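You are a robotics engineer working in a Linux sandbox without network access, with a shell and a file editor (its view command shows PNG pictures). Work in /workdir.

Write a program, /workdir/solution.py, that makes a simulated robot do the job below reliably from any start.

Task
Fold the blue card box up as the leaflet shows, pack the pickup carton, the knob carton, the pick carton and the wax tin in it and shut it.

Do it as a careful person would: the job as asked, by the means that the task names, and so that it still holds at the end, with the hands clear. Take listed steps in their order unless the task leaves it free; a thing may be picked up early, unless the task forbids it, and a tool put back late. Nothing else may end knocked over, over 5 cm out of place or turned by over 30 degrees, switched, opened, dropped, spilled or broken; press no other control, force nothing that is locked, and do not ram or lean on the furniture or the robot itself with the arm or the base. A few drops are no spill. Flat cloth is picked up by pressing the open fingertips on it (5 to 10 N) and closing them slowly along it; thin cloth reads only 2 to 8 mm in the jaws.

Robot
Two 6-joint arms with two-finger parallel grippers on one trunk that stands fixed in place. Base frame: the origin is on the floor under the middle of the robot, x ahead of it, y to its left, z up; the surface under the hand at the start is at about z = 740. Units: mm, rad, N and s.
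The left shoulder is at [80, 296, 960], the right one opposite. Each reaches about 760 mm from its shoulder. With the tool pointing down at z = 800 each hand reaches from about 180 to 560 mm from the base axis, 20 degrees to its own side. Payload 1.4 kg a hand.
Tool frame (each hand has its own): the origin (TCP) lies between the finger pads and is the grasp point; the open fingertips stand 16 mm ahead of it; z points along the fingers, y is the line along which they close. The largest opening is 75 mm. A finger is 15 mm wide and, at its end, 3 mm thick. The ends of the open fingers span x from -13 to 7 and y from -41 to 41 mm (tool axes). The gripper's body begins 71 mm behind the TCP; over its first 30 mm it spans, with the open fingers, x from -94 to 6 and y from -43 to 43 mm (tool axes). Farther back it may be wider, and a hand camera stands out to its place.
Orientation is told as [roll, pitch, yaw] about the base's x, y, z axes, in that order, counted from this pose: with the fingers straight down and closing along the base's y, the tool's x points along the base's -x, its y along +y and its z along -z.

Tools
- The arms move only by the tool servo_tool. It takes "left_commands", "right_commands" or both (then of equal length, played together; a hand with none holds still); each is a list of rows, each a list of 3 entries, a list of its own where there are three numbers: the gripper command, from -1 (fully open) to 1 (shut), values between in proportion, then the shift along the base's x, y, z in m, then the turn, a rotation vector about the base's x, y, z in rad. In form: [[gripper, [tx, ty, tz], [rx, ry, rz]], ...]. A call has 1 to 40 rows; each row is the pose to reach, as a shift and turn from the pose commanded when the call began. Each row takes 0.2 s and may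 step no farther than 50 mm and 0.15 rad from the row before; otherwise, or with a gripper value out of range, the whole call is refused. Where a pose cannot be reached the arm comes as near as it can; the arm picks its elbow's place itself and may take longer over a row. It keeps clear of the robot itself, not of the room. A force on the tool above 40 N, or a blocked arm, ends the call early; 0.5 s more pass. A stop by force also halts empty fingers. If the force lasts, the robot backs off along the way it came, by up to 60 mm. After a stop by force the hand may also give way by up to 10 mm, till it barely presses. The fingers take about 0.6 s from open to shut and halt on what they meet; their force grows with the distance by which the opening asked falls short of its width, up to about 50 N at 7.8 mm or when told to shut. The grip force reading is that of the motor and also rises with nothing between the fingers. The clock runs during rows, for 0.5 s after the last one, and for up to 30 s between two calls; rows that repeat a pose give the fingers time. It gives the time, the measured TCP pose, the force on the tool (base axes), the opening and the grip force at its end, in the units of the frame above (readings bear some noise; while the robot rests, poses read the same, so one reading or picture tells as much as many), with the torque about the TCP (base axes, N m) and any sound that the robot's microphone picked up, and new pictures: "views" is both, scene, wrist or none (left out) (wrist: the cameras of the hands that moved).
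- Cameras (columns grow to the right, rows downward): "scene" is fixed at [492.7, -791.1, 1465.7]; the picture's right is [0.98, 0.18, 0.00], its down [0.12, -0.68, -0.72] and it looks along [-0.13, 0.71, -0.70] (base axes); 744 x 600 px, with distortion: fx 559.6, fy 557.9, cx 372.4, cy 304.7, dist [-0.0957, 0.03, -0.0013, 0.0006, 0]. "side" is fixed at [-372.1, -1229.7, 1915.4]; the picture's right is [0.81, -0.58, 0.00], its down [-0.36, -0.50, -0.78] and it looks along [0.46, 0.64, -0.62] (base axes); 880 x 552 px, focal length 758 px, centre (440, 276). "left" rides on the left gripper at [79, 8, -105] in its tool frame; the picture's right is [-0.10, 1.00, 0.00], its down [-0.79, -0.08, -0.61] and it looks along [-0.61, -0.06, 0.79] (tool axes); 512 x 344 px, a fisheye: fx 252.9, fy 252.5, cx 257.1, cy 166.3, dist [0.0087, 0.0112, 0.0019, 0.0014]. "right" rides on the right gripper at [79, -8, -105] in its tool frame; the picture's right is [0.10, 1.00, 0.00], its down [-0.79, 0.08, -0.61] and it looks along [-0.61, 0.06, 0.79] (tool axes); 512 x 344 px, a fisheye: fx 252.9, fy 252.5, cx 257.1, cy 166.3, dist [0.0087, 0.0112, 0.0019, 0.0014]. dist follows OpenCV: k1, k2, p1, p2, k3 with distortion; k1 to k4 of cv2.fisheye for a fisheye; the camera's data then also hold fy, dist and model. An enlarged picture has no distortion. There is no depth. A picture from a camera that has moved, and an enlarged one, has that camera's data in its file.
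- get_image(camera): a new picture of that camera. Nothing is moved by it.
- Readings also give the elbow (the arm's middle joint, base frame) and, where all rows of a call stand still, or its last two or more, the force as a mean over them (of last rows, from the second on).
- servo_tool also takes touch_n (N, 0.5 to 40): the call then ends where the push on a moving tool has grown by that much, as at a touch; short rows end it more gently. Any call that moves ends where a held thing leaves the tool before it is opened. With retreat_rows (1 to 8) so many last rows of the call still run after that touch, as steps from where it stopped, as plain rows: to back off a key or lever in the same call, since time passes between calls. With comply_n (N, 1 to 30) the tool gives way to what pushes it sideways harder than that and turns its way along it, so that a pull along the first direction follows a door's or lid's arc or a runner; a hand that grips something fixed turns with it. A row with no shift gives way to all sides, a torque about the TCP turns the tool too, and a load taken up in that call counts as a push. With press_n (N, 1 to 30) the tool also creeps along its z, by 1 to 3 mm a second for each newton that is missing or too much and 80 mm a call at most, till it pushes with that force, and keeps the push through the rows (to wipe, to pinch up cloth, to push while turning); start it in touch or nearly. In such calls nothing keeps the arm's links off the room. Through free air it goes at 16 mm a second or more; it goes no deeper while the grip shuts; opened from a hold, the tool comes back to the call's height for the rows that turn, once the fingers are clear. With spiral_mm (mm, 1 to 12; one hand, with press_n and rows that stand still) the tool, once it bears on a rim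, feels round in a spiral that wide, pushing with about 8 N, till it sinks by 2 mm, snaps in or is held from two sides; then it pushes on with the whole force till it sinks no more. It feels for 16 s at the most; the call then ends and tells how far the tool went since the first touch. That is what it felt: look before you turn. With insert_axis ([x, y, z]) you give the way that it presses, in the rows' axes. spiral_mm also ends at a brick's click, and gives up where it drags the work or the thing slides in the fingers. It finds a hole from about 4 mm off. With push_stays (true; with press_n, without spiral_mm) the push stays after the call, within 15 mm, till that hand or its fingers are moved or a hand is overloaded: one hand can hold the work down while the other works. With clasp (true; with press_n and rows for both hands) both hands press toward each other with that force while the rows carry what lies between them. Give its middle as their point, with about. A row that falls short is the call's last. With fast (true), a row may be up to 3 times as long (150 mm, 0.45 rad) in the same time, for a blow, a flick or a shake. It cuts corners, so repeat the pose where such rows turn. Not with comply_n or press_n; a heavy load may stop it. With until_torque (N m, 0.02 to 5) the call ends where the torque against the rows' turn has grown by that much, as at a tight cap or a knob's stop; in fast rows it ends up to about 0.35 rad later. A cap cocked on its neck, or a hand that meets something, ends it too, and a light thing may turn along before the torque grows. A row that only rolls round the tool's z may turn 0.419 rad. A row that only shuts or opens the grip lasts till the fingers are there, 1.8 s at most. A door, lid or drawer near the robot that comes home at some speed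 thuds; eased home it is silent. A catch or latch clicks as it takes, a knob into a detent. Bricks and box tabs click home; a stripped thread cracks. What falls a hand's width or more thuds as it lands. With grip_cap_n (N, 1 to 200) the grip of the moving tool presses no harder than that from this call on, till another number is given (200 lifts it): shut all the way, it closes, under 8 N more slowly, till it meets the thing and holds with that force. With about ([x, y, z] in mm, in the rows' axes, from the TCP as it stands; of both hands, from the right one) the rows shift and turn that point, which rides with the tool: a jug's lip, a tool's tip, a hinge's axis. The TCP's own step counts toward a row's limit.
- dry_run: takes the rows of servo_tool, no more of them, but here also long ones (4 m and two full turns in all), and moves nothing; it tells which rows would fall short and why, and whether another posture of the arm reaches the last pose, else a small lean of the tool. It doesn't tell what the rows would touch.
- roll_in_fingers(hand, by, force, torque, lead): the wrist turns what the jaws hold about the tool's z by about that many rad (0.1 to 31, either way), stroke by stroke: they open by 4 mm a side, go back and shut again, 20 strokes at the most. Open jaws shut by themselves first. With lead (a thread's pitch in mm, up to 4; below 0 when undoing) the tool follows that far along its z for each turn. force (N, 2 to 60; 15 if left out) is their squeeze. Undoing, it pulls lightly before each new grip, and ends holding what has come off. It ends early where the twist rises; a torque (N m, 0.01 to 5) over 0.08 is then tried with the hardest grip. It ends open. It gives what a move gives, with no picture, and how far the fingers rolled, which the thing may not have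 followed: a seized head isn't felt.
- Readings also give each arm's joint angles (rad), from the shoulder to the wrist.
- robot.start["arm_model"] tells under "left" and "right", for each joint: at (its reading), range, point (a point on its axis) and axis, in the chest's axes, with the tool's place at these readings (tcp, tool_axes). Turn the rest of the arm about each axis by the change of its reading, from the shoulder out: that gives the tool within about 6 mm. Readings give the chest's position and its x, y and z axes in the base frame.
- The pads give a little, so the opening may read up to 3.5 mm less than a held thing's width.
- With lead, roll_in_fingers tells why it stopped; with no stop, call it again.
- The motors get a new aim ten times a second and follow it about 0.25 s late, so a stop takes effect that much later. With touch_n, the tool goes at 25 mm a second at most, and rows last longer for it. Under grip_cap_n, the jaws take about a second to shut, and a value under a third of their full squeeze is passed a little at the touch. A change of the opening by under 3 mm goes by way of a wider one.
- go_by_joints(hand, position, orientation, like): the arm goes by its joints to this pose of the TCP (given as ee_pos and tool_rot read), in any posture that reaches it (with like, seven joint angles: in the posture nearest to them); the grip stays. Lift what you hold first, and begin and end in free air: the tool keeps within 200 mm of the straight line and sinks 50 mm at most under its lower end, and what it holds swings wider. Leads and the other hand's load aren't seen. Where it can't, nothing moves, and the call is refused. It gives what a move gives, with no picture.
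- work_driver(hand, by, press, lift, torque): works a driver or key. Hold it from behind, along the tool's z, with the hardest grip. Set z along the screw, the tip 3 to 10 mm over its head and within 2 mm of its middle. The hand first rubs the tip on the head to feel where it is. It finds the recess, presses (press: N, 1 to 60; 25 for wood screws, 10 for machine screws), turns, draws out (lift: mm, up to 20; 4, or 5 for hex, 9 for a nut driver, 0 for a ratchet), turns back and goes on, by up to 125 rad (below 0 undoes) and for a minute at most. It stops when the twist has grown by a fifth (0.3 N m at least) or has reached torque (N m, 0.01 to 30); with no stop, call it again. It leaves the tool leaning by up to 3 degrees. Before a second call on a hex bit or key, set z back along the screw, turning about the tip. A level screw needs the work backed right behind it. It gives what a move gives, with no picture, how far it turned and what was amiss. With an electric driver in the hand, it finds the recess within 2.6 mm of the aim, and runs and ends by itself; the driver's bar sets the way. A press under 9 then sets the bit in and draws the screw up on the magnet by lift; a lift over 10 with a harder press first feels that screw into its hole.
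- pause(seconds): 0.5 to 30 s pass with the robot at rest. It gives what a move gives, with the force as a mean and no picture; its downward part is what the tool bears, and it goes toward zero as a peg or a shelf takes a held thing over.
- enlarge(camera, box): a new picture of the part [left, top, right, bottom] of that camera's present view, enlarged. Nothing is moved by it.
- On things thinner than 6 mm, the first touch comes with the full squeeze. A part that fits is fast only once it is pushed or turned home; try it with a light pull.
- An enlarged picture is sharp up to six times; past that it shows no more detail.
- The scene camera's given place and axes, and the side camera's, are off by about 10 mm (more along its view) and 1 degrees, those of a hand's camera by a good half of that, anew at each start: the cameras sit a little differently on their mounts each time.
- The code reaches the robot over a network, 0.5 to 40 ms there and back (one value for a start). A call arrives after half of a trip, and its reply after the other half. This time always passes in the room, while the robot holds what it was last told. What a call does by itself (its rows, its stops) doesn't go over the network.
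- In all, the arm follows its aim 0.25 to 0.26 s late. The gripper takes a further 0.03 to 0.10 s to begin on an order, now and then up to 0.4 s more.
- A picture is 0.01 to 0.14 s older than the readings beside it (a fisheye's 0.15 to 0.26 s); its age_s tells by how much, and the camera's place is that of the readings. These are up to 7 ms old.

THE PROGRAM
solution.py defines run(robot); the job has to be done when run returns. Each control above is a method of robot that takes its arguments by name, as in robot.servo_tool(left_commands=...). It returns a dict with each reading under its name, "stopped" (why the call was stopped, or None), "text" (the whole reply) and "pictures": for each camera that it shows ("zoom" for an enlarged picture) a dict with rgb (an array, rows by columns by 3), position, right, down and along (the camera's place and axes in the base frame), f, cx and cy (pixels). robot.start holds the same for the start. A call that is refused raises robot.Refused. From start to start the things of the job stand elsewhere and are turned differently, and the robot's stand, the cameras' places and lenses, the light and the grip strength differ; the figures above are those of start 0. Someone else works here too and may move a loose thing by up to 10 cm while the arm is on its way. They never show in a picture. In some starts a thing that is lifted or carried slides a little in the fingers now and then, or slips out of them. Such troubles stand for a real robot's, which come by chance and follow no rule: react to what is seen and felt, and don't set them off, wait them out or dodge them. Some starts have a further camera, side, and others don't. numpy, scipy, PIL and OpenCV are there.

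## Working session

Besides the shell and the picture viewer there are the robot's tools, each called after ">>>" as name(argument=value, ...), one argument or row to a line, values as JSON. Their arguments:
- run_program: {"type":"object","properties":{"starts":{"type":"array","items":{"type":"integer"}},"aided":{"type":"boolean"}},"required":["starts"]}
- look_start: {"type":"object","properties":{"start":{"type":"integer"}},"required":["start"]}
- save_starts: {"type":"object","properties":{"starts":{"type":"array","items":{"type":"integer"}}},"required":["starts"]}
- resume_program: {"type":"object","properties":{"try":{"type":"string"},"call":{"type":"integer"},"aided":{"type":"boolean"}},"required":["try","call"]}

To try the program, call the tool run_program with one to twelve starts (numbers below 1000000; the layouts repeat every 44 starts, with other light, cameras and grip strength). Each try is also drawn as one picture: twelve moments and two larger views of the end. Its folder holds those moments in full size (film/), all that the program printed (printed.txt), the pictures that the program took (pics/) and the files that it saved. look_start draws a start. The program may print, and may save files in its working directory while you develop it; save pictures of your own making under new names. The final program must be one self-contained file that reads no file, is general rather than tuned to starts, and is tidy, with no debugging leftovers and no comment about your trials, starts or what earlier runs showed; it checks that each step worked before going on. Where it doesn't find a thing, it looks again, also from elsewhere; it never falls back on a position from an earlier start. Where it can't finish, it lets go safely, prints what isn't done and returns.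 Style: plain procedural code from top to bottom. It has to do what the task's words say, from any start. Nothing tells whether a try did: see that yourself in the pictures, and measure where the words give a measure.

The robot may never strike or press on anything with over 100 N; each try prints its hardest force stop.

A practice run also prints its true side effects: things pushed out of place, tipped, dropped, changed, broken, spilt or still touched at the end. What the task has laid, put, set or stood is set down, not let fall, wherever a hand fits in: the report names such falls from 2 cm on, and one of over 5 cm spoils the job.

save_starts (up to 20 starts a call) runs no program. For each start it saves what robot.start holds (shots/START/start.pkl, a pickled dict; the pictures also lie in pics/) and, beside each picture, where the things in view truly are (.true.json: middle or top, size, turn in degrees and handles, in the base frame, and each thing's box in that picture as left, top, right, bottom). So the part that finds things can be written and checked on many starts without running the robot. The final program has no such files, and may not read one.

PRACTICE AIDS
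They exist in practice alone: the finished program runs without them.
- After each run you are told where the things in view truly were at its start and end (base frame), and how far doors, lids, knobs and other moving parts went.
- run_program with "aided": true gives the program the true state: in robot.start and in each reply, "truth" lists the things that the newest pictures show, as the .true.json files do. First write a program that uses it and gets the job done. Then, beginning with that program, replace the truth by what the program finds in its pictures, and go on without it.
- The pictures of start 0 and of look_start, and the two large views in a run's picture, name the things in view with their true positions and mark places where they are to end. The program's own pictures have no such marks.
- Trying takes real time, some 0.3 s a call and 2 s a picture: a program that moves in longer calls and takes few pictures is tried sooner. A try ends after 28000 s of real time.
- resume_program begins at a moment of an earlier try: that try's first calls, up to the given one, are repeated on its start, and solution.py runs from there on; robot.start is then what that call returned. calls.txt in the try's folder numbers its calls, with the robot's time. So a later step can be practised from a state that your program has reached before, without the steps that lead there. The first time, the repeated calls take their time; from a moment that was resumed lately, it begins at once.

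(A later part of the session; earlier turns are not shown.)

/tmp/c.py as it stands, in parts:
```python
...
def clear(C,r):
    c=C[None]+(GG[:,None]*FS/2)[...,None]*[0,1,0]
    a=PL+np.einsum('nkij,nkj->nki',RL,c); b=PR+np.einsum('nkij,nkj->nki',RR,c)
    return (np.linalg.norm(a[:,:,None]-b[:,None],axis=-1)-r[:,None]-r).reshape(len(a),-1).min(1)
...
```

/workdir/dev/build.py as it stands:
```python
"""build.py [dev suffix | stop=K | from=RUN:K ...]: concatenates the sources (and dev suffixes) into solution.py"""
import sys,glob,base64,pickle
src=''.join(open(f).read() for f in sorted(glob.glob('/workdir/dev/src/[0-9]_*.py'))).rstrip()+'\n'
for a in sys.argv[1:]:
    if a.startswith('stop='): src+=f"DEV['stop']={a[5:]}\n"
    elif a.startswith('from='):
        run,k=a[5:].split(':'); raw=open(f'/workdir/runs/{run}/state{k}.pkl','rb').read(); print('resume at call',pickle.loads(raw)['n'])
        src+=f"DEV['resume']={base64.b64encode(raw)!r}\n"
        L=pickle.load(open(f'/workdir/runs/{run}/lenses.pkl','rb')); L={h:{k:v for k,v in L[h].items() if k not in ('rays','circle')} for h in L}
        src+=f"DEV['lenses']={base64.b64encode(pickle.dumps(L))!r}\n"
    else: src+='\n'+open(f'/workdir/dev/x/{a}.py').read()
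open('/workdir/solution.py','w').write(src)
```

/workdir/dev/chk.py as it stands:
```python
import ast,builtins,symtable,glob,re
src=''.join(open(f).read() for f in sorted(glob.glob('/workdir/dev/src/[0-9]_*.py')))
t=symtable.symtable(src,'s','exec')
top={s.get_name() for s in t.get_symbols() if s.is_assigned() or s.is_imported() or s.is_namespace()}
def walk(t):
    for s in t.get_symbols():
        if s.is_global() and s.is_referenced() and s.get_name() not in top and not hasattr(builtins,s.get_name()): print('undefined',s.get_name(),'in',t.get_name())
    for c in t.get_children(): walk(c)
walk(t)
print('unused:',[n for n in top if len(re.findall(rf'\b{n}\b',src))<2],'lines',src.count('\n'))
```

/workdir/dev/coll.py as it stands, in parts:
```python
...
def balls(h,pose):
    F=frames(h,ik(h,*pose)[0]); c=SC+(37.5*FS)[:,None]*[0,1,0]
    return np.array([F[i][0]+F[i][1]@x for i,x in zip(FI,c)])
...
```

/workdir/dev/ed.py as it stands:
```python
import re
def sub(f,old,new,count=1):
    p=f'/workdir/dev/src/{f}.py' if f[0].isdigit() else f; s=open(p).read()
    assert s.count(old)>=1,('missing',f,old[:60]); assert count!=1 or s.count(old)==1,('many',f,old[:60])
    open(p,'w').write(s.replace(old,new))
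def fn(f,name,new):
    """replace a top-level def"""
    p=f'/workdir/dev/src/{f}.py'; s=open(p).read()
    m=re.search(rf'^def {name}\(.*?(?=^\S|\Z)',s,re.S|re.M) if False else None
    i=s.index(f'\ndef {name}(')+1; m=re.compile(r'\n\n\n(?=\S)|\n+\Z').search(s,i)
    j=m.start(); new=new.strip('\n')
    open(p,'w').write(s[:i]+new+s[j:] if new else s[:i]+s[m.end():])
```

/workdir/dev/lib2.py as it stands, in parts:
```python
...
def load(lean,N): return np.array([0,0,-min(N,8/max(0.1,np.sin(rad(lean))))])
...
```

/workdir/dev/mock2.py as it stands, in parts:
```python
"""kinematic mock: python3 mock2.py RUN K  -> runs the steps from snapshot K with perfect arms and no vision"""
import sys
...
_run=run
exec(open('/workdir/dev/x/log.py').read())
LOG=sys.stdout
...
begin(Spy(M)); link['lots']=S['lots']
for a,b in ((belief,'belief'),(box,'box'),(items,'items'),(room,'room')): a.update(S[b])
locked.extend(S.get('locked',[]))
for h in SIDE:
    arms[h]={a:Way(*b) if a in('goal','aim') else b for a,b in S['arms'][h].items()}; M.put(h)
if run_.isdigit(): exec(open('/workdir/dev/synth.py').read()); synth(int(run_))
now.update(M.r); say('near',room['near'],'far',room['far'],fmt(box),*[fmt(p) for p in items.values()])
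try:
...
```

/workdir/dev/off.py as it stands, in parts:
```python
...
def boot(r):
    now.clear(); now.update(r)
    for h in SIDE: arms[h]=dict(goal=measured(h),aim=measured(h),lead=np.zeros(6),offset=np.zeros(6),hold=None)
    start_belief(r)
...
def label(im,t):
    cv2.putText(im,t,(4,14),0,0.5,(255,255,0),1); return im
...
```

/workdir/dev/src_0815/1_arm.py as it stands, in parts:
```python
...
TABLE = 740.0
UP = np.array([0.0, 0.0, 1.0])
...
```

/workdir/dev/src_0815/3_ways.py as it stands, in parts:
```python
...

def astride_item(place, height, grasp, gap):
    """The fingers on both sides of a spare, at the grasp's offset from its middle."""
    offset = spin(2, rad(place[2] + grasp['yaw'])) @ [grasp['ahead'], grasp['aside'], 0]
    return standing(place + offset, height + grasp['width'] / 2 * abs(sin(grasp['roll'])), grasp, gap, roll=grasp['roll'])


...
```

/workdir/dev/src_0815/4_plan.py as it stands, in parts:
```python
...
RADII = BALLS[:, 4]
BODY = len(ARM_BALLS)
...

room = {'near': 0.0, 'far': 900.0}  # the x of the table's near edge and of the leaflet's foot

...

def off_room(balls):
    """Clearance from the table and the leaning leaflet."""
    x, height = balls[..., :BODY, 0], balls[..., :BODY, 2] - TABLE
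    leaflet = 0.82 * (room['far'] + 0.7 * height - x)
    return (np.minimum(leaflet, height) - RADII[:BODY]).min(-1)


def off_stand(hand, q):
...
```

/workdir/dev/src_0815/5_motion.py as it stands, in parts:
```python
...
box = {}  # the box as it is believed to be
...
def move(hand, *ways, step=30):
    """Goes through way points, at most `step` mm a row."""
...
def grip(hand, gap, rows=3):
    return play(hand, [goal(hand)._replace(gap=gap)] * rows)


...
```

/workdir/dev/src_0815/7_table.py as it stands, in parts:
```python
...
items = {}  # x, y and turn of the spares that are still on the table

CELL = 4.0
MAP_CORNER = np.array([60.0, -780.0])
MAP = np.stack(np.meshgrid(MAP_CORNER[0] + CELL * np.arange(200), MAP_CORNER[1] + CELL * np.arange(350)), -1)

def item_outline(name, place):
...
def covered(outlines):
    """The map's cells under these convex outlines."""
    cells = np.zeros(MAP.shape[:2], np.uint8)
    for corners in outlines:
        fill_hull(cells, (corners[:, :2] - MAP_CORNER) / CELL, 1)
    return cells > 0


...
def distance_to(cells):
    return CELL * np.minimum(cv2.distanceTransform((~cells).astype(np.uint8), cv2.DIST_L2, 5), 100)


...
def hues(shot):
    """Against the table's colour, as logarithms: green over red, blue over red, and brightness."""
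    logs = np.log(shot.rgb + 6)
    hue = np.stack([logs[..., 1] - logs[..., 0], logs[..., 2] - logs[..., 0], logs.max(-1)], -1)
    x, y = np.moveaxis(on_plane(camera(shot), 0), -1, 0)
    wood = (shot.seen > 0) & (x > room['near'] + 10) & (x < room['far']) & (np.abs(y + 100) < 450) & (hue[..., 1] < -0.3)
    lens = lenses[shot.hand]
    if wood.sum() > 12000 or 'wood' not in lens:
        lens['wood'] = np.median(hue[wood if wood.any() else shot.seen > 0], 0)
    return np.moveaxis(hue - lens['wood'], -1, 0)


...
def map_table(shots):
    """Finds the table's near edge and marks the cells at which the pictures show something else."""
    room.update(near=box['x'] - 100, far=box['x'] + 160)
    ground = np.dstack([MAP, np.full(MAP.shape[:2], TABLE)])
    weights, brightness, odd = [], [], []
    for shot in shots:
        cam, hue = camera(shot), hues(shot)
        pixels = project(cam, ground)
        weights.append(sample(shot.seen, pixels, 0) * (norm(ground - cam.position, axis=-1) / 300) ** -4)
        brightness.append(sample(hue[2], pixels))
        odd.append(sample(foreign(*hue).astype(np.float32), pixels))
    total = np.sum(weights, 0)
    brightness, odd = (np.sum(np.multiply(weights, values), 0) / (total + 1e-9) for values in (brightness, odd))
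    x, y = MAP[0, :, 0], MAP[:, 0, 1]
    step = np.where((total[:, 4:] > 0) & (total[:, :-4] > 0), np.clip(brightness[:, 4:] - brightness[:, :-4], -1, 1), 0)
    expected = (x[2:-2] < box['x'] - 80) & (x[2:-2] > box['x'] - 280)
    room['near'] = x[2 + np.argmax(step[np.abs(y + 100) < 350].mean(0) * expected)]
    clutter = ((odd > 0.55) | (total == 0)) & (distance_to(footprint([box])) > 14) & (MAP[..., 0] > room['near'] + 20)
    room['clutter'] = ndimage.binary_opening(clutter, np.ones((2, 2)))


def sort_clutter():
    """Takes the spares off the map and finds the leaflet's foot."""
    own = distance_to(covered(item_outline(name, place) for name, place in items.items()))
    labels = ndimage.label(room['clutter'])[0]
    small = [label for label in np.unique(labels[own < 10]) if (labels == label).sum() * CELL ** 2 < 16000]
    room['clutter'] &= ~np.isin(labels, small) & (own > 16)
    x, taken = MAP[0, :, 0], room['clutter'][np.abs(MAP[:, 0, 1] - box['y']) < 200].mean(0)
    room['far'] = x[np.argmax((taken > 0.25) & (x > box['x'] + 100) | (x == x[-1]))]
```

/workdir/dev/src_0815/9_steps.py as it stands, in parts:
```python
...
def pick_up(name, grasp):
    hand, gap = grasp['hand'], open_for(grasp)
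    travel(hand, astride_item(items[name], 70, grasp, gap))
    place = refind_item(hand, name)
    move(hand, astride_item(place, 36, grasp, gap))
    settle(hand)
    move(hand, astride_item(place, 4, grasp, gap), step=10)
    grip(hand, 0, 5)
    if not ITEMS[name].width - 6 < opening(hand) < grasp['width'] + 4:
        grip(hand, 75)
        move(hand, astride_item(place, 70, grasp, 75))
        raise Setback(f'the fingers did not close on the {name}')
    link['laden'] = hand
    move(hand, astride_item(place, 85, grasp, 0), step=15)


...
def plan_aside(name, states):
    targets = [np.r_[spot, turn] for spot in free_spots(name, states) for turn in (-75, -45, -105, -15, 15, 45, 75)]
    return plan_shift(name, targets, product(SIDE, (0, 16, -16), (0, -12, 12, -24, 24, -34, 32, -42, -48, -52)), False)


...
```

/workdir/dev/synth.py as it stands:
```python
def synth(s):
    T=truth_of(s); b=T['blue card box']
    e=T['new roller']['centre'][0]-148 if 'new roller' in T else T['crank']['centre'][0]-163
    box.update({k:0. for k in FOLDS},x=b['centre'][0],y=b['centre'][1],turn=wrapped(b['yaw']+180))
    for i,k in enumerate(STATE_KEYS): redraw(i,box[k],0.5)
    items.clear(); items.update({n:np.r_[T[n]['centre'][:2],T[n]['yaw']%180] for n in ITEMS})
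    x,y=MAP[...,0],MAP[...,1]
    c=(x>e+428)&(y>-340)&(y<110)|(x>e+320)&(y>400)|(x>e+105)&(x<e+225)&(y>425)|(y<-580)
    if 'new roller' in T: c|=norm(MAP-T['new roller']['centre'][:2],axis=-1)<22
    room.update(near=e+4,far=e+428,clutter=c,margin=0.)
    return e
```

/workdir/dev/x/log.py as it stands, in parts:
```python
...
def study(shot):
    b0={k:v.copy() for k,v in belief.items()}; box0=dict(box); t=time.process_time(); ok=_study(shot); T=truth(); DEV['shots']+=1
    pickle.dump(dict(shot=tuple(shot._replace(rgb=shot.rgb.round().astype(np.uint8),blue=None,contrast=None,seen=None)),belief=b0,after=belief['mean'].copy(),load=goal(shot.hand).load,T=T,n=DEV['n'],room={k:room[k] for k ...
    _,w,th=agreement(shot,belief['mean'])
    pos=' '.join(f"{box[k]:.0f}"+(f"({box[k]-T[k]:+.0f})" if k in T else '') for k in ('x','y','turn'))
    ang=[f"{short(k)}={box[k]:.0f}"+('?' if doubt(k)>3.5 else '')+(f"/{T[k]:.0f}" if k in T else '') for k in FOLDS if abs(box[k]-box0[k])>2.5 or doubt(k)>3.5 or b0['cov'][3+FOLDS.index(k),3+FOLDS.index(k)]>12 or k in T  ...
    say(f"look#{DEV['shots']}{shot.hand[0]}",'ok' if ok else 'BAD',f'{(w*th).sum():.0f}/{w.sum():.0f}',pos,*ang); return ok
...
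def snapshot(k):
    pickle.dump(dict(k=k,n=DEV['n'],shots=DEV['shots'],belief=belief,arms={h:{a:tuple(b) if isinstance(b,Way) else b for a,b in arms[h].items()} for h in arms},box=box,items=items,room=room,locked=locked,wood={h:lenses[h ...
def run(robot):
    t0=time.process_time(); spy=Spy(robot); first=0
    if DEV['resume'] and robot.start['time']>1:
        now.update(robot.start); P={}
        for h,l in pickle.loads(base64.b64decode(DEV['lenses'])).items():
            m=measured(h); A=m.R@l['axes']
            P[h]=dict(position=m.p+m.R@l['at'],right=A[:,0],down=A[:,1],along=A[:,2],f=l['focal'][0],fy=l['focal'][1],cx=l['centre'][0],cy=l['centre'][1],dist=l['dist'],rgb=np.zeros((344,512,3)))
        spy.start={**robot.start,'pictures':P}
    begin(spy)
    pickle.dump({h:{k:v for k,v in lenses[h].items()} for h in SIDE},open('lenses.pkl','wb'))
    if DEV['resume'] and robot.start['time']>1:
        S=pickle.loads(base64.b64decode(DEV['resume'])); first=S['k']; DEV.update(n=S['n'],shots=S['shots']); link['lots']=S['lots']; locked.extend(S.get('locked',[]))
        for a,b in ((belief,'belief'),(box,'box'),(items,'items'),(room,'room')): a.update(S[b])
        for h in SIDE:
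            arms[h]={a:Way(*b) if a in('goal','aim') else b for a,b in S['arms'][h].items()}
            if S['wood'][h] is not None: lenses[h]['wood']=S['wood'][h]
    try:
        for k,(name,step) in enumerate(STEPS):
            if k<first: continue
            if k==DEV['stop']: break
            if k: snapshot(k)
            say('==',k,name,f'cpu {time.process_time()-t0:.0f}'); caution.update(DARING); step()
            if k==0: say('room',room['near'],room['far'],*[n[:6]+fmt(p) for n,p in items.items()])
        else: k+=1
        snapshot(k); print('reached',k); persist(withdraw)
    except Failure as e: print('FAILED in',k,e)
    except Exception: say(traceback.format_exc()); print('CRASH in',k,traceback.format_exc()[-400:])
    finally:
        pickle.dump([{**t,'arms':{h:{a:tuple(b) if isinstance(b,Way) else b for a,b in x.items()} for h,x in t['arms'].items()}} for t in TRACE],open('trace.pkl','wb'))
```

```bash
cd /workdir/dev; python3 - <<'E'
exec(open('ed.py').read())
sub('4_plan',"room = {'near': 0.0, 'far': 900.0}  # the x of the table's near edge and of the leaflet's foot",
"""CELL = 4.0  # of the table's map
MAP_CORNER = np.array([60.0, -780.0])
# The x of the table's near edge, and the distance to bulky things on a grid of double cells over the map.
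room = {'near': 0.0, 'space': np.full((1, 1, 1), 99.0)}""")
fn('4_plan','off_room','''
def off_room(balls):
    """Clearance from the table and the bulky things on it, to which the fingers may go nearer."""
    cells = np.moveaxis(balls - np.r_[MAP_CORNER, TABLE], -1, 0) / (2 * CELL)
    space = ndimage.map_coordinates(room['space'], cells, order=1, mode='nearest') - RADII
    return np.minimum(np.minimum(space, balls[..., 2] - TABLE - RADII)[..., :BODY].min(-1), space[..., BODY:].min(-1) + 4)
''')
sub('7_table',"""CELL = 4.0
MAP_CORNER = np.array([60.0, -780.0])
""","")
sub('7_table',"(x < room['far'])","(x < room['near'] + 330)")
sub('7_table',"room.update(near=box['x'] - 100, far=box['x'] + 160)","room['near'] = box['x'] - 100")
sub('7_table',"    room['clutter'] = ndimage.binary_opening(clutter, np.ones((2, 2)))","    room.update(clutter=ndimage.binary_opening(clutter, np.ones((2, 2))), seen=total > 0)")
fn('7_table','sort_clutter','''
def unmap_items():
    """Takes the spares off the map."""
    own = distance_to(covered(item_outline(name, place) for name, place in items.items()))
    labels = ndimage.label(room['clutter'])[0]
    small = [label for label in np.unique(labels[own < 10]) if (labels == label).sum() * CELL ** 2 < 16000]
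    room['clutter'] &= ~np.isin(labels, small) & (own > 16)


def map_space():
    """Gives the bulky things a height: those at the back lean away, as the leaflets do."""
    bulky = ndimage.binary_opening(ndimage.binary_fill_holes(room['clutter'] & room['seen']), np.ones((14, 14)))
    back = bulky & (MAP[..., 0] > room['near'] + 300)
    tops = np.maximum(85 * (bulky & ~back), np.minimum(1.43 * CELL * np.maximum.accumulate(back, 1).cumsum(1), 290))
    solid = tops.T[::2, ::2, None] > 2 * CELL * np.arange(50)
    room['space'] = 2 * CELL * (ndimage.distance_transform_edt(~solid) - ndimage.distance_transform_edt(solid))
''')
sub('8_look',"    sort_clutter()","    unmap_items()\n    map_space()")
sub('9_steps',"""    move(hand, astride_item(place, 4, grasp, gap), step=10)
    grip(hand, 0, 5)""","""    low = astride_item(place, 4, grasp, gap)
    if grasp['roll'] or grasp['pitch'] < -30:  # so far out, only the table tells the height
        low = astride_item(place, -1, grasp, gap, -3 * UP)
    move(hand, low, step=10)
    grip(hand, 0, 5)""")
sub('3_ways',"def astride_item(place, height, grasp, gap):","def astride_item(place, height, grasp, gap, force=(0, 0, 0)):")
sub('3_ways',"grasp, gap, roll=grasp['roll'])","grasp, gap, force, grasp['roll'])")
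sub('x/log.py',"room={k:room[k] for k in ('near','far')}","room={'near':room['near']}")
sub('x/log.py',"items=items,room=room,","items=items,room={a:b for a,b in room.items() if a!='space'},")
sub('x/log.py',"room['near'],room['far'],","room['near'],")
sub('x/log.py',"(room,'room')): a.update(S[b])\n","(room,'room')): a.update(S[b])\n        room.setdefault('seen',room['clutter']); map_space()\n")
sub('mock2.py',"(room,'room')): a.update(S[b])\n","(room,'room')): a.update(S[b])\nroom.setdefault('seen',room['clutter']); map_space()\n")
sub('mock2.py',",'far',room['far']","")
E
sed -n 35,75p mock2.py; cat > t9.py <<'E'
exec(open('off.py').read())
boot(pickle.load(open('/workdir/shots/0/start.pkl','rb')))
for s in (3,6,17,18):
    S=pickle.load(open(f'/workdir/runs/097_start{s}/state1.pkl','rb'))
    items.clear(); room.pop('seen',None)
    for a,b in ((belief,'belief'),(box,'box'),(items,'items'),(room,'room')): a.update(S[b])
    room.setdefault('seen',room['clutter']); t0=time.time(); map_space(); t1=time.time()
    b,e=plan_aside('pickup carton',())
    print(s,items['pickup carton'],f'{b.score:.0f}',b.grasp and {k:v if isinstance(v,str) else round(v) for k,v in b.grasp.items()},e,f'{t1-t0:.1f} {time.time()-t1:.1f}s')
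E
python3 t9.py
```

```text
    def pause(s,seconds): s.tick(seconds); return s.r
    def go_by_joints(s,**k): s.tick(0.5); return s.r
CTX=[]
def ctx(name):
    f=globals()[name]
    def g(*a,**k):
        CTX.append(name)
        try: return f(*a,**k)
        finally: CTX.pop()
    g.__name__=name; globals()[name]=g
for n_ in 'lift bend move_box pick_up put_down roll_front seat squeeze_front swing_back lower_lid take_lid_over tuck_flap hold_down travel overbend'.split(): ctx(n_)
_pf=press_front
def press_front(*a):
    CTX.append('press_front'); _pf(*a); CTX.pop()
M=Mock()
_pick,_put=pick_up,put_down
def pick_up(name,grasp): M.held=min(grasp['width'],ITEMS[name].length); M.hh=grasp['hand']; _pick(name,grasp)
def put_down(*a):
    r=_put(*a); M.held=None; return r
def look(hand):
    send(hand,[arms[hand]['aim']]); M.r['time']+=1
    for i,k in enumerate(STATE_KEYS): redraw(i,box[k],min(doubt(k),1))
    return None,True
def find_item(shot,name,base=0): return 0.9,items[name].copy()
def find_items(*a): return
begin(Spy(M)); link['lots']=S['lots']
for a,b in ((belief,'belief'),(box,'box'),(items,'items'),(room,'room')): a.update(S[b])
room.setdefault('seen',room['clutter']); map_space()
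locked.extend(S.get('locked',[]))
for h in SIDE:
    arms[h]={a:Way(*b) if a in('goal','aim') else b for a,b in S['arms'][h].items()}; M.put(h)
if run_.isdigit(): exec(open('/workdir/dev/synth.py').read()); synth(int(run_))
now.update(M.r); say('near',room['near'],fmt(box),*[fmt(p) for p in items.values()])
try:
    for k,(name,step) in enumerate(STEPS):
        if k<K: continue
        say('==',k,name,f'cpu {time.process_time():.0f}'); caution['margin']=0.; step()
    persist(withdraw); say('DONE',f'cpu {time.process_time():.0f}')
except Failure as e: say('FAILED',e)

3 [711.5 105.3  43.8] 5 {'hand': 'left', 'yaw': 340, 'roll': -16, 'pitch': -52, 'ahead': -20, 'aside': -8, 'width': 55} [544. 288. -15.] 0.2 0.9s
6 [651.5 107.5  53.2] 11 {'hand': 'left', 'yaw': 350, 'roll': -16, 'pitch': -52, 'ahead': 4, 'aside': -2, 'width': 55} [348. 288. -75.] 0.1 0.9s
17 [639.2 119.3  98.2] 14 {'hand': 'left', 'yaw': 180, 'roll': 16, 'pitch': -42, 'ahead': -21, 'aside': 0, 'width': 46} [364. 264. -75.] 0.1 0.3s
18 [690.  140.2 120. ] 6 {'hand': 'left', 'yaw': 200, 'roll': 0, 'pitch': -52, 'ahead': 4, 'aside': 4, 'width': 64} [296. 228. -75.] 0.1 0.8s
```

```bash
cd /workdir/dev; cat synth.py; python3 build.py log far; python3 chk.py
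```

```text
def synth(s):
    T=truth_of(s); b=T['blue card box']
    e=T['new roller']['centre'][0]-148 if 'new roller' in T else T['crank']['centre'][0]-163
    box.update({k:0. for k in FOLDS},x=b['centre'][0],y=b['centre'][1],turn=wrapped(b['yaw']+180))
    for i,k in enumerate(STATE_KEYS): redraw(i,box[k],0.5)
    items.clear(); items.update({n:np.r_[T[n]['centre'][:2],T[n]['yaw']%180] for n in ITEMS})
    x,y=MAP[...,0],MAP[...,1]
    c=(x>e+428)&(y>-340)&(y<110)|(x>e+320)&(y>400)|(x>e+105)&(x<e+225)&(y>425)|(y<-580)
    if 'new roller' in T: c|=norm(MAP-T['new roller']['centre'][:2],axis=-1)<22
    room.update(near=e+4,far=e+428,clutter=c,margin=0.)
    return e
unused: ['run'] lines 2542
```

>>> run_program(
  starts=[3,18,4,9],
  aided=true,
)

```text
start 3: the program ran to its end; ended at 117 s after 65 calls; force stops 0; side effects: none; picture: runs/098_start3/film.png
truly, at the start (base frame, mm): blue card box middle [419.0, -141.0, 741.0], turned -172.0 degrees; pickup carton middle [705.0, 116.0, 753.0], turned 42.0 degrees; blue card box inside top [419.0, -143.0, 743.0], turned -172.0 degrees; knob carton middle [550.0, 100.0, 752.0], turned -147.0 degrees; pick carton middle [442.0, 144.0, 749.0], turned -76.0 degrees; wax tin middle [535.0, 191.0, 749.0], turned 53.0 degrees; red thumb nut middle [453.0, 470.0, 813.0], turned -90.0 degrees; white spacer middle [453.0, 470.0, 802.0], turned -93.0 degrees; blue card box right side middle [292.0, -160.0, 741.0], turned to -0.0 degrees (shut 90.0, open 0.0); crank middle [453.0, 435.0, 805.0], turned -90.0 degrees; blue card box right front ear middle [277.0, -53.0, 741.0], turned to -0.0 degrees (shut 90.0, open 0.0); rusty roller middle [453.0, 470.0, 778.0], turned -90.0 degrees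; blue card box right back ear middle [308.0, -266.0, 741.0], turned to 0.0 degrees (shut 90.0, open 0.0); small black nut middle [476.0, 503.0, 779.0], turned -90.0 degrees; blue card box front wall middle [403.0, -34.0, 741.0], turned to -0.0 degrees (shut 90.0, open 0.0); brass guide roller middle [476.0, 503.0, 767.0], turned -90.0 degrees
truly, at the end (base frame, mm): blue card box middle [419.0, -141.0, 741.0], turned -172.0 degrees; pickup carton middle [705.0, 116.0, 753.0], turned 42.0 degrees; blue card box inside top [419.0, -143.0, 743.0], turned -172.0 degrees; knob carton middle [550.0, 100.0, 752.0], turned -147.0 degrees; pick carton middle [442.0, 144.0, 749.0], turned -76.0 degrees; wax tin middle [535.0, 191.0, 749.0], turned 53.0 degrees; blue card box lid flap middle [463.0, -448.0, 741.0], turned to -0.0 degrees (shut 90.0, open 0.0); blue card box lid middle [449.0, -350.0, 741.0], turned to -0.0 degrees (shut 90.0, open 0.0); blue card box left lid wing middle [566.0, -337.0, 741.0], turned to 0.0 degrees (shut 90.0, open 0.0); blue card box right lid wing middle [333.0, -370.0, 741.0], turned to 0.0 degrees (shut 90.0, open 0.0); blue card box back wall middle [434.0, -248.0, 741.0], turned to -0.0 degrees (shut 90.0, open 0.0); blue card box left front ear middle [530.0, -17.0, 741.0], turned to -0.0 degrees (shut 90.0, open 0.0); blue card box left back ear middle [561.0, -230.0, 741.0], turned to 0.0 degrees (shut 90.0, open 0.0); blue card box right back ear middle [308.0, -266.0, 741.0], turned to 0.0 degrees (shut 90.0, open 0.0); tailpiece nut middle [433.0, -609.0, 747.0], turned -90.0 degrees; gold dome knob middle [373.0, -609.0, 749.0], turned -90.0 degrees
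truly, parts that move: blue card box right side turns from 90 (shut) to 0 (open) degrees: -0 at the start, -0 to -0 on the way, -0 at the end; blue card box right front ear turns from 90 (shut) to 0 (open) degrees: -0 at the start, -0 to -0 on the way, -0 at the end; blue card box right back ear turns from 90 (shut) to 0 (open) degrees: 0 at the start, 0 to 0 on the way, 0 at the end; blue card box front wall turns from 90 (shut) to 0 (open) degrees: -0 at the start, -0 to -0 on the way, -0 at the end; blue card box right lid wing turns from 90 (shut) to 0 (open) degrees: 0 at the start, 0 to 0 on the way, 0 at the end; blue card box lid flap turns from 90 (shut) to 0 (open) degrees: -0 at the start, -0 to -0 on the way, -0 at the end; blue card box lid turns from 90 (shut) to 0 (open) degrees: -0 at the start, -0 to -0 on the way, -0 at the end; blue card box back wall turns from 90 (shut) to 0 (open) degrees: -0 at the start, -0 to -0 on the way, -0 at the end
FAILED in 1 the pickup carton has been moved

start 18: the program ran to its end; ended at 95 s after 47 calls; force stops 0; side effects: fb leaflet was pushed out of place; picture: runs/098_start18/film.png
truly, at the start (base frame, mm): blue card box middle [385.0, -188.0, 741.0], turned 160.0 degrees; pickup carton middle [690.0, 140.0, 753.0], turned 120.0 degrees; blue card box inside top [385.0, -189.0, 743.0], turned 160.0 degrees; knob carton middle [508.0, 188.0, 752.0], turned -8.0 degrees; pick carton middle [275.0, 32.0, 749.0], turned -143.0 degrees; wax tin middle [384.0, 171.0, 749.0], turned -45.0 degrees; new roller middle [388.0, 260.0, 758.0], turned -70.0 degrees; blue card box right side middle [265.0, -144.0, 741.0], turned to -0.0 degrees (shut 90.0, open 0.0); crank middle [403.0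, 385.0, 805.0], turned -90.0 degrees; blue card box right front ear middle [301.0, -43.0, 741.0], turned to -0.0 degrees (shut 90.0, open 0.0); blue card box front wall middle [422.0, -86.0, 741.0], turned to -0.0 degrees (shut 90.0, open 0.0); blue card box wall top middle [432.0, -58.0, 741.0], turned to 0.0 degrees (shut 90.0, open 0.0); red thumb nut middle [403.0, 420.0, 813.0], turned -90.0 degrees; small black nut middle [426.0, 387.0, 779.0], turned -90.0 degrees; white spacer middle [403.0, 420.0, 802.0], turned -93.0 degrees; blue card box right back ear middle [228.0, -245.0, 741.0], turned to 0.0 degrees (shut 90.0, open 0.0)
truly, at the end (base frame, mm): blue card box middle [385.0, -188.0, 741.0], turned 160.0 degrees; pickup carton middle [305.0, 232.0, 753.0], turned 104.0 degrees; blue card box inside top [385.0, -189.0, 743.0], turned 160.0 degrees; knob carton middle [508.0, 188.0, 752.0], turned -8.0 degrees; pick carton middle [275.0, 32.0, 749.0], turned -143.0 degrees; wax tin middle [384.0, 171.0, 749.0], turned -45.0 degrees; red thumb nut middle [403.0, 420.0, 813.0], turned -90.0 degrees; white spacer middle [403.0, 420.0, 802.0], turned -93.0 degrees; crank middle [403.0, 385.0, 805.0], turned -90.0 degrees; blue card box lid middle [313.0, -386.0, 741.0], turned to -0.0 degrees (shut 90.0, open 0.0); rusty roller middle [403.0, 420.0, 778.0], turned -90.0 degrees; blue card box lid flap middle [280.0, -479.0, 741.0], turned to -0.0 degrees (shut 90.0, open 0.0); small black nut middle [426.0, 387.0, 779.0], turned -90.0 degrees; blue card box right lid wing middle [202.0, -350.0, 741.0], turned to 0.0 degrees (shut 90.0, open 0.0); small black nut middle [426.0, 453.0, 779.0], turned -90.0 degrees; brass guide roller middle [426.0, 387.0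, 767.0], turned -90.0 degrees
truly, parts that move: blue card box right side turns from 90 (shut) to 0 (open) degrees: -0 at the start, -0 to -0 on the way, -0 at the end; blue card box right front ear turns from 90 (shut) to 0 (open) degrees: -0 at the start, -0 to -0 on the way, -0 at the end; blue card box front wall turns from 90 (shut) to 0 (open) degrees: -0 at the start, -0 to -0 on the way, -0 at the end; blue card box wall top turns from 90 (shut) to 0 (open) degrees: 0 at the start, 0 to 0 on the way, 0 at the end; blue card box right back ear turns from 90 (shut) to 0 (open) degrees: 0 at the start, 0 to 0 on the way, 0 at the end; blue card box lid flap turns from 90 (shut) to 0 (open) degrees: -0 at the start, -0 to -0 on the way, -0 at the end; blue card box lid turns from 90 (shut) to 0 (open) degrees: -0 at the start, -0 to -0 on the way, -0 at the end; blue card box left back ear turns from 90 (shut) to 0 (open) degrees: 0 at the start, 0 to 0 on the way, 0 at the end
reached 2

start 4: the program ran to its end; ended at 101 s after 60 calls; force stops 1, the hardest at 40 N; side effects: none; picture: runs/098_start4/film.png
truly, at the start (base frame, mm): blue card box middle [425.0, -80.0, 741.0], turned 162.0 degrees; pickup carton middle [422.0, 183.0, 753.0], turned 50.0 degrees; blue card box inside top [425.0, -81.0, 743.0], turned 162.0 degrees; knob carton middle [546.0, 146.0, 752.0], turned 87.0 degrees; pick carton middle [692.0, 183.0, 749.0], turned -37.0 degrees; wax tin middle [463.0, 352.0, 749.0], turned -64.0 degrees; blue card box right side middle [303.0, -40.0, 741.0], turned to -0.0 degrees (shut 90.0, open 0.0); blue card box right back ear middle [270.0, -142.0, 741.0], turned to 0.0 degrees (shut 90.0, open 0.0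); blue card box right front ear middle [337.0, 62.0, 741.0], turned to -0.0 degrees (shut 90.0, open 0.0); blue card box back wall middle [391.0, -183.0, 741.0], turned to -0.0 degrees (shut 90.0, open 0.0); blue card box front wall middle [459.0, 23.0, 741.0], turned to -0.0 degrees (shut 90.0, open 0.0); blue card box wall top middle [468.0, 51.0, 741.0], turned to 0.0 degrees (shut 90.0, open 0.0); blue card box right lid wing middle [247.0, -247.0, 741.0], turned to 0.0 degrees (shut 90.0, open 0.0); blue card box inner wall middle [477.0, 79.0, 741.0], turned to 0.0 degrees (shut 90.0, open 0.0); new roller middle [388.0, 360.0, 758.0], turned -70.0 degrees; blue card box lid middle [359.0, -281.0, 741.0], turned to -0.0 degrees (shut 90.0, open 0.0)
truly, at the end (base frame, mm): blue card box middle [425.0, -80.0, 741.0], turned 162.0 degrees; pickup carton middle [422.0, 183.0, 753.0], turned 50.0 degrees; blue card box inside top [425.0, -81.0, 743.0], turned 162.0 degrees; knob carton middle [546.0, 146.0, 752.0], turned 87.0 degrees; pick carton middle [528.0, 235.0, 749.0], turned -91.0 degrees; wax tin middle [463.0, 352.0, 749.0], turned -64.0 degrees; crank middle [403.0, 485.0, 805.0], turned -90.0 degrees; red thumb nut middle [403.0, 520.0, 813.0], turned -90.0 degrees; blue card box lid flap middle [328.0, -374.0, 741.0], turned to -0.0 degrees (shut 90.0, open 0.0); white spacer middle [403.0, 520.0, 802.0], turned -93.0 degrees; new roller middle [388.0, 360.0, 758.0], turned -70.0 degrees; small black nut middle [426.0, 487.0, 779.0], turned -90.0 degrees; rusty roller middle [403.0, 520.0, 778.0], turned -90.0 degrees; brass guide roller middle [426.0, 487.0, 767.0], turned -90.0 degrees; gold dome knob middle [323.0, -559.0, 749.0], turned -90.0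 degrees; blue card box lid middle [359.0, -281.0, 741.0], turned to -0.0 degrees (shut 90.0, open 0.0)
truly, parts that move: blue card box right side turns from 90 (shut) to 0 (open) degrees: -0 at the start, -0 to -0 on the way, -0 at the end; blue card box right back ear turns from 90 (shut) to 0 (open) degrees: 0 at the start, 0 to 0 on the way, 0 at the end; blue card box right front ear turns from 90 (shut) to 0 (open) degrees: -0 at the start, -0 to -0 on the way, -0 at the end; blue card box back wall turns from 90 (shut) to 0 (open) degrees: -0 at the start, -0 to -0 on the way, -0 at the end; blue card box front wall turns from 90 (shut) to 0 (open) degrees: -0 at the start, -0 to -0 on the way, -0 at the end; blue card box wall top turns from 90 (shut) to 0 (open) degrees: 0 at the start, 0 to 0 on the way, 0 at the end; blue card box right lid wing turns from 90 (shut) to 0 (open) degrees: 0 at the start, 0 to 0 on the way, 0 at the end; blue card box inner wall turns from 90 (shut) to 0 (open) degrees: 0 at the start, 0 to 0 on the way, 0 at the end
reached 2

start 9: the program ran to its end; ended at 94 s after 47 calls; force stops 0; side effects: none; picture: runs/098_start9/film.png
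truly, at the start (base frame, mm): blue card box middle [427.0, -130.0, 741.0], turned -174.0 degrees; pickup carton middle [488.0, 331.0, 753.0], turned -9.0 degrees; blue card box inside top [427.0, -132.0, 743.0], turned -174.0 degrees; knob carton middle [505.0, 110.0, 752.0], turned 161.0 degrees; pick carton middle [308.0, 121.0, 749.0], turned -99.0 degrees; wax tin middle [671.0, 155.0, 749.0], turned 37.0 degrees; blue card box inner wall middle [409.0, 36.0, 741.0], turned to 0.0 degrees (shut 90.0, open 0.0); new roller middle [388.0, 360.0, 758.0], turned -70.0 degrees; blue card box right front ear middle [288.0, -37.0, 741.0], turned to -0.0 degrees (shut 90.0, open 0.0); blue card box right side middle [299.0, -144.0, 741.0], turned to -0.0 degrees (shut 90.0, open 0.0); blue card box wall top middle [412.0, 7.0, 741.0], turned to 0.0 degrees (shut 90.0, open 0.0); blue card box front wall middle [415.0, -23.0, 741.0], turned to -0.0 degrees (shut 90.0, open 0.0); blue card box right back ear middle [311.0, -251.0, 741.0], turned to 0.0 degrees (shut 90.0, open 0.0); crank middle [403.0, 485.0, 805.0], turned -90.0 degrees; blue card box left front ear middle [543.0, -10.0, 741.0], turned to -0.0 degrees (shut 90.0, open 0.0); brass guide roller middle [426.0, 487.0, 767.0], turned -90.0 degrees
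truly, at the end (base frame, mm): blue card box middle [427.0, -130.0, 741.0], turned -174.0 degrees; pickup carton middle [488.0, 331.0, 753.0], turned -9.0 degrees; blue card box inside top [427.0, -132.0, 743.0], turned -174.0 degrees; knob carton middle [505.0, 110.0, 752.0], turned 161.0 degrees; pick carton middle [308.0, 121.0, 749.0], turned -99.0 degrees; wax tin middle [540.0, 192.0, 749.0], turned -35.0 degrees; crank middle [403.0, 485.0, 805.0], turned -90.0 degrees; blue card box right lid wing middle [332.0, -356.0, 741.0], turned to 0.0 degrees (shut 90.0, open 0.0); new roller middle [388.0, 360.0, 758.0], turned -70.0 degrees; small black nut middle [426.0, 487.0, 779.0], turned -90.0 degrees; rusty roller middle [403.0, 520.0, 778.0], turned -90.0 degrees; brass guide roller middle [426.0, 487.0, 767.0], turned -90.0 degrees; gold dome knob middle [323.0, -559.0, 749.0], turned -90.0 degrees; blue card box right back ear middle [311.0, -251.0, 741.0], turned to 0.0 degrees (shut 90.0, open 0.0); tailpiece nut middle [383.0, -559.0, 747.0], turned -90.0 degrees; blue card box lid flap middle [459.0, -438.0, 741.0], turned to -0.0 degrees (shut 90.0, open 0.0)
truly, parts that move: blue card box inner wall turns from 90 (shut) to 0 (open) degrees: 0 at the start, 0 to 0 on the way, 0 at the end; blue card box right front ear turns from 90 (shut) to 0 (open) degrees: -0 at the start, -0 to -0 on the way, -0 at the end; blue card box right side turns from 90 (shut) to 0 (open) degrees: -0 at the start, -0 to -0 on the way, -0 at the end; blue card box wall top turns from 90 (shut) to 0 (open) degrees: 0 at the start, 0 to 0 on the way, 0 at the end; blue card box front wall turns from 90 (shut) to 0 (open) degrees: -0 at the start, -0 to -0 on the way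, -0 at the end; blue card box right back ear turns from 90 (shut) to 0 (open) degrees: 0 at the start, 0 to 0 on the way, 0 at the end; blue card box left front ear turns from 90 (shut) to 0 (open) degrees: -0 at the start, -0 to -0 on the way, -0 at the end; blue card box right lid wing turns from 90 (shut) to 0 (open) degrees: 0 at the start, 0 to 0 on the way, 0 at the end
reached 2
```

```bash
cd /workdir/dev; for s in 3 18 4 9; do echo "== $s"; cat ../runs/098_start$s/log.txt | sed 's/np.float64(\([-0-9]*\)[.0-9e-]*)/\1/g' | cut -c1-170 | tail -n +14 | head -50; done
```

```text
== 3
  27    57 room 280.0 pickup[712. 103.  43.] knob c[551.  87.  31.] pick c[448. 144. 104.] wax ti[545. 186.   5.]
  27    57 == 1 far cpu 9
  27    57 put_aside pickup carton
  27    57   plan_aside -> P(5 {hand: left, yaw: 340, roll: -16, pitch: -52, ahead: -20, aside: -8, width: 55} None) [544. 288. -15.] 1s
  27    57  pick_up pickup carton {hand: left, yaw: 340, roll: -16, pitch: -52, ahead: -20, aside: -8, width: 55}
  29    67   look#13l ok 0/0 413(-6) -148(-7) 7(-1)
  29    67   item pickup carton 0.85 [666.  73.  36.] [705. 116. 753.  42.]
  29    67   !! Setback the pickup carton has been moved
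  29    67 back_off
  35    73 put_aside pickup carton
  35    73   plan_aside -> P(10 {hand: left, yaw: 350, roll: -16, pitch: -48, ahead: 3, aside: -1, width: 54} None) [544. 288. -15.] 1s
  35    73  pick_up pickup carton {hand: left, yaw: 350, roll: -16, pitch: -48, ahead: 3, aside: -1, width: 54}
  37    76   look#14l ok 0/0 413(-6) -148(-7) 7(-1)
  37    76   item pickup carton 0.00 None [705. 116. 753.  42.]
  37    76   sight pickup carton
  39    79    look#15l ok 78/79 414(-5) -146(-5) 7(-1)
  39    79    item pickup carton 0.66 [700. 106.  90.] [705. 116. 753.  42.]
  41    82    look#16l ok 163/163 416(-3) -149(-8) 7(-1)
  41    82    item pickup carton 0.85 [713. 101.  47.] [705. 116. 753.  42.]
  41    82   !! Setback the pickup carton has been moved
  41    82 back_off
  45    87 put_aside pickup carton
  45    87   plan_aside -> P(2 {hand: left, yaw: 330, roll: -16, pitch: -52, ahead: -20, aside: -10, width: 59} None) [544. 288. -15.] 1s
  45    87  pick_up pickup carton {hand: left, yaw: 330, roll: -16, pitch: -52, ahead: -20, aside: -10, width: 59}
  47    92   look#17l ok 0/0 416(-3) -149(-8) 7(-1)
  47    92   item pickup carton 0.81 [666.  74.  33.] [705. 116. 753.  42.]
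  47    92   !! Setback the pickup carton has been moved
  47    92 back_off
  53    98 put_aside pickup carton
  53    98   plan_aside -> P(10 {hand: left, yaw: 330, roll: 0, pitch: -48, ahead: -20, aside: -10, width: 59} None) [544. 288. -15.] 1s
  53    98  pick_up pickup carton {hand: left, yaw: 330, roll: 0, pitch: -48, ahead: -20, aside: -10, width: 59}
  55   101   look#18l ok 0/0 416(-3) -149(-8) 7(-1)
  55   101   item pickup carton 0.00 None [705. 116. 753.  42.]
  55   101   sight pickup carton
  57   104    look#19l ok 79/79 415(-4) -146(-5) 7(-1)
  57   104    item pickup carton 0.61 [698. 108.  97.] [705. 116. 753.  42.]
  59   108    look#20l ok 163/163 416(-3) -149(-8) 7(-1)
  59   108    item pickup carton 0.87 [714. 100.  45.] [705. 116. 753.  42.]
  59   108   !! Setback the pickup carton has been moved
  59   108 back_off
  63   112 put_aside pickup carton
  63   112   plan_aside -> P(1 {hand: left, yaw: 330, roll: -16, pitch: -48, ahead: -20, aside: -10, width: 59} None) [544. 288. -15.] 1s
  63   112  pick_up pickup carton {hand: left, yaw: 330, roll: -16, pitch: -48, ahead: -20, aside: -10, width: 59}
  65   117   look#21l ok 0/0 416(-3) -149(-8) 7(-1)
  65   117   item pickup carton 0.83 [680.  84.  33.] [705. 116. 753.  42.]
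  65   117   !! Setback the pickup carton has been moved
== 18
  27    56 room 232.0 pickup[692. 139. 118.] knob c[509. 188.  -8.] pick c[273.  34.  33.] wax ti[384. 172.  -7.]
  27    56 == 1 far cpu 8
  27    56 put_aside pickup carton
  27    56   plan_aside -> P(4 {hand: left, yaw: 190, roll: 16, pitch: -42, ahead: -21, aside: 4, width: 50} None) [300. 232. -75.] 1s
  27    56  pick_up pickup carton {hand: left, yaw: 190, roll: 16, pitch: -42, ahead: -21, aside: 4, width: 50}
  29    65   look#13l ok 23/24 381(-4) -190(-2) -20(-0)
  29    65   item pickup carton 0.82 [687. 130. 114.] [692. 136. 753. 116.]
  35    72  put_down {hand: left, yaw: 190, roll: 16, pitch: -42, ahead: -21, aside: 4, width: 50} . 0
  37    77   look#14l ok 0/2 381(-4) -190(-2) -20(-0)
  45    86  look#15l ok 31/35 381(-4) -191(-3) -20(-0)
  45    86  item pickup carton 0.93 [305. 228. 104.] [305. 232. 753. 104.]
  45    86 after pickup carton [305. 228. 104.] [305. 232. 753. 104.]
== 4
  27    52 room 240.0 pickup[429. 179.  50.] knob c[562. 142.  85.] pick c[706. 177. 143.] wax ti[477. 353.  24.]
  27    52 == 1 far cpu 8
  27    52 put_aside pick carton
  27    52   plan_aside -> P(18 {hand: left, yaw: 190, roll: 0, pitch: -48, ahead: -11, aside: 2, width: 41} None) [540. 236. -75.] 0s
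  27    52  pick_up pick carton {hand: left, yaw: 190, roll: 0, pitch: -48, ahead: -11, aside: 2, width: 41}
  29    60   look#13l ok 6/7 427(+2) -85(-5) -19(-1)
  29    60   item pick carton 0.69 [691. 178. 141.] [692. 183. 749. -37.]
  32    62   STOP stopped in row 4 (left hand): the force on the tool passed its limit at 40 N (the readings are from after the stop); the commanded
  34    64   !! Setback stopped in row 4 (left hand): the force on the tool passed its limit at 40 N (the readings are from after the stop); the commanded
  34    64 back_off
  40    71 put_aside pick carton
  40    71   plan_aside -> P(17 {hand: left, yaw: 200, roll: 0, pitch: -42, ahead: -11, aside: 3, width: 45} None) [540. 236. -75.] 0s
  40    71  pick_up pick carton {hand: left, yaw: 200, roll: 0, pitch: -42, ahead: -11, aside: 3, width: 45}
  42    73   look#14l ok 5/8 427(+2) -85(-5) -19(-1)
  42    73   item pick carton 0.92 [703. 171. 143.] [692. 183. 749. -37.]
  48    81  put_down {hand: left, yaw: 200, roll: 0, pitch: -42, ahead: -11, aside: 3, width: 45} . 0
  50    84   look#15l BAD 4/25 427(+2) -85(-5) -19(-1)
  58    93  look#16l ok 33/50 429(+4) -85(-5) -20(-2)
  58    93  item pick carton 0.98 [538. 223.  89.] [528. 235. 749. -91.]
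  58    93 after pick carton [538. 223.  89.] [528. 235. 749. -91.]
== 9
  27    56 room 228.0 pickup[480. 337. 174.] knob c[495. 112. 162.] pick c[298. 125.  80.] wax ti[666. 158.  47.]
  27    56 == 1 far cpu 9
  27    56 put_aside wax tin
  27    56   plan_aside -> P(14 {hand: left, yaw: 310, roll: 0, pitch: -42, ahead: 3, aside: 0, width: 47} None) [532. 192. -75.] 0s
  28    66  pick_up wax tin {hand: left, yaw: 310, roll: 0, pitch: -42, ahead: 3, aside: 0, width: 47}
  30    71   look#13l ok 0/0 418(-9) -128(+2) 7(+1)
  30    71   item wax tin 0.87 [670. 155.  -7.] [671. 155. 749.  37.]
  36    78  put_down {hand: left, yaw: 310, roll: 0, pitch: -42, ahead: 3, aside: 0, width: 47} . 0
  38    82   look#14l ok 19/26 418(-9) -128(+2) 7(+1)
  46    91  look#15l ok 46/60 418(-9) -128(+2) 7(+1)
  46    91  item wax tin 0.87 [531. 185.  21.] [540. 192. 749. -35.]
  46    91 after wax tin [531. 185.  21.] [540. 192. 749. -35.]
```

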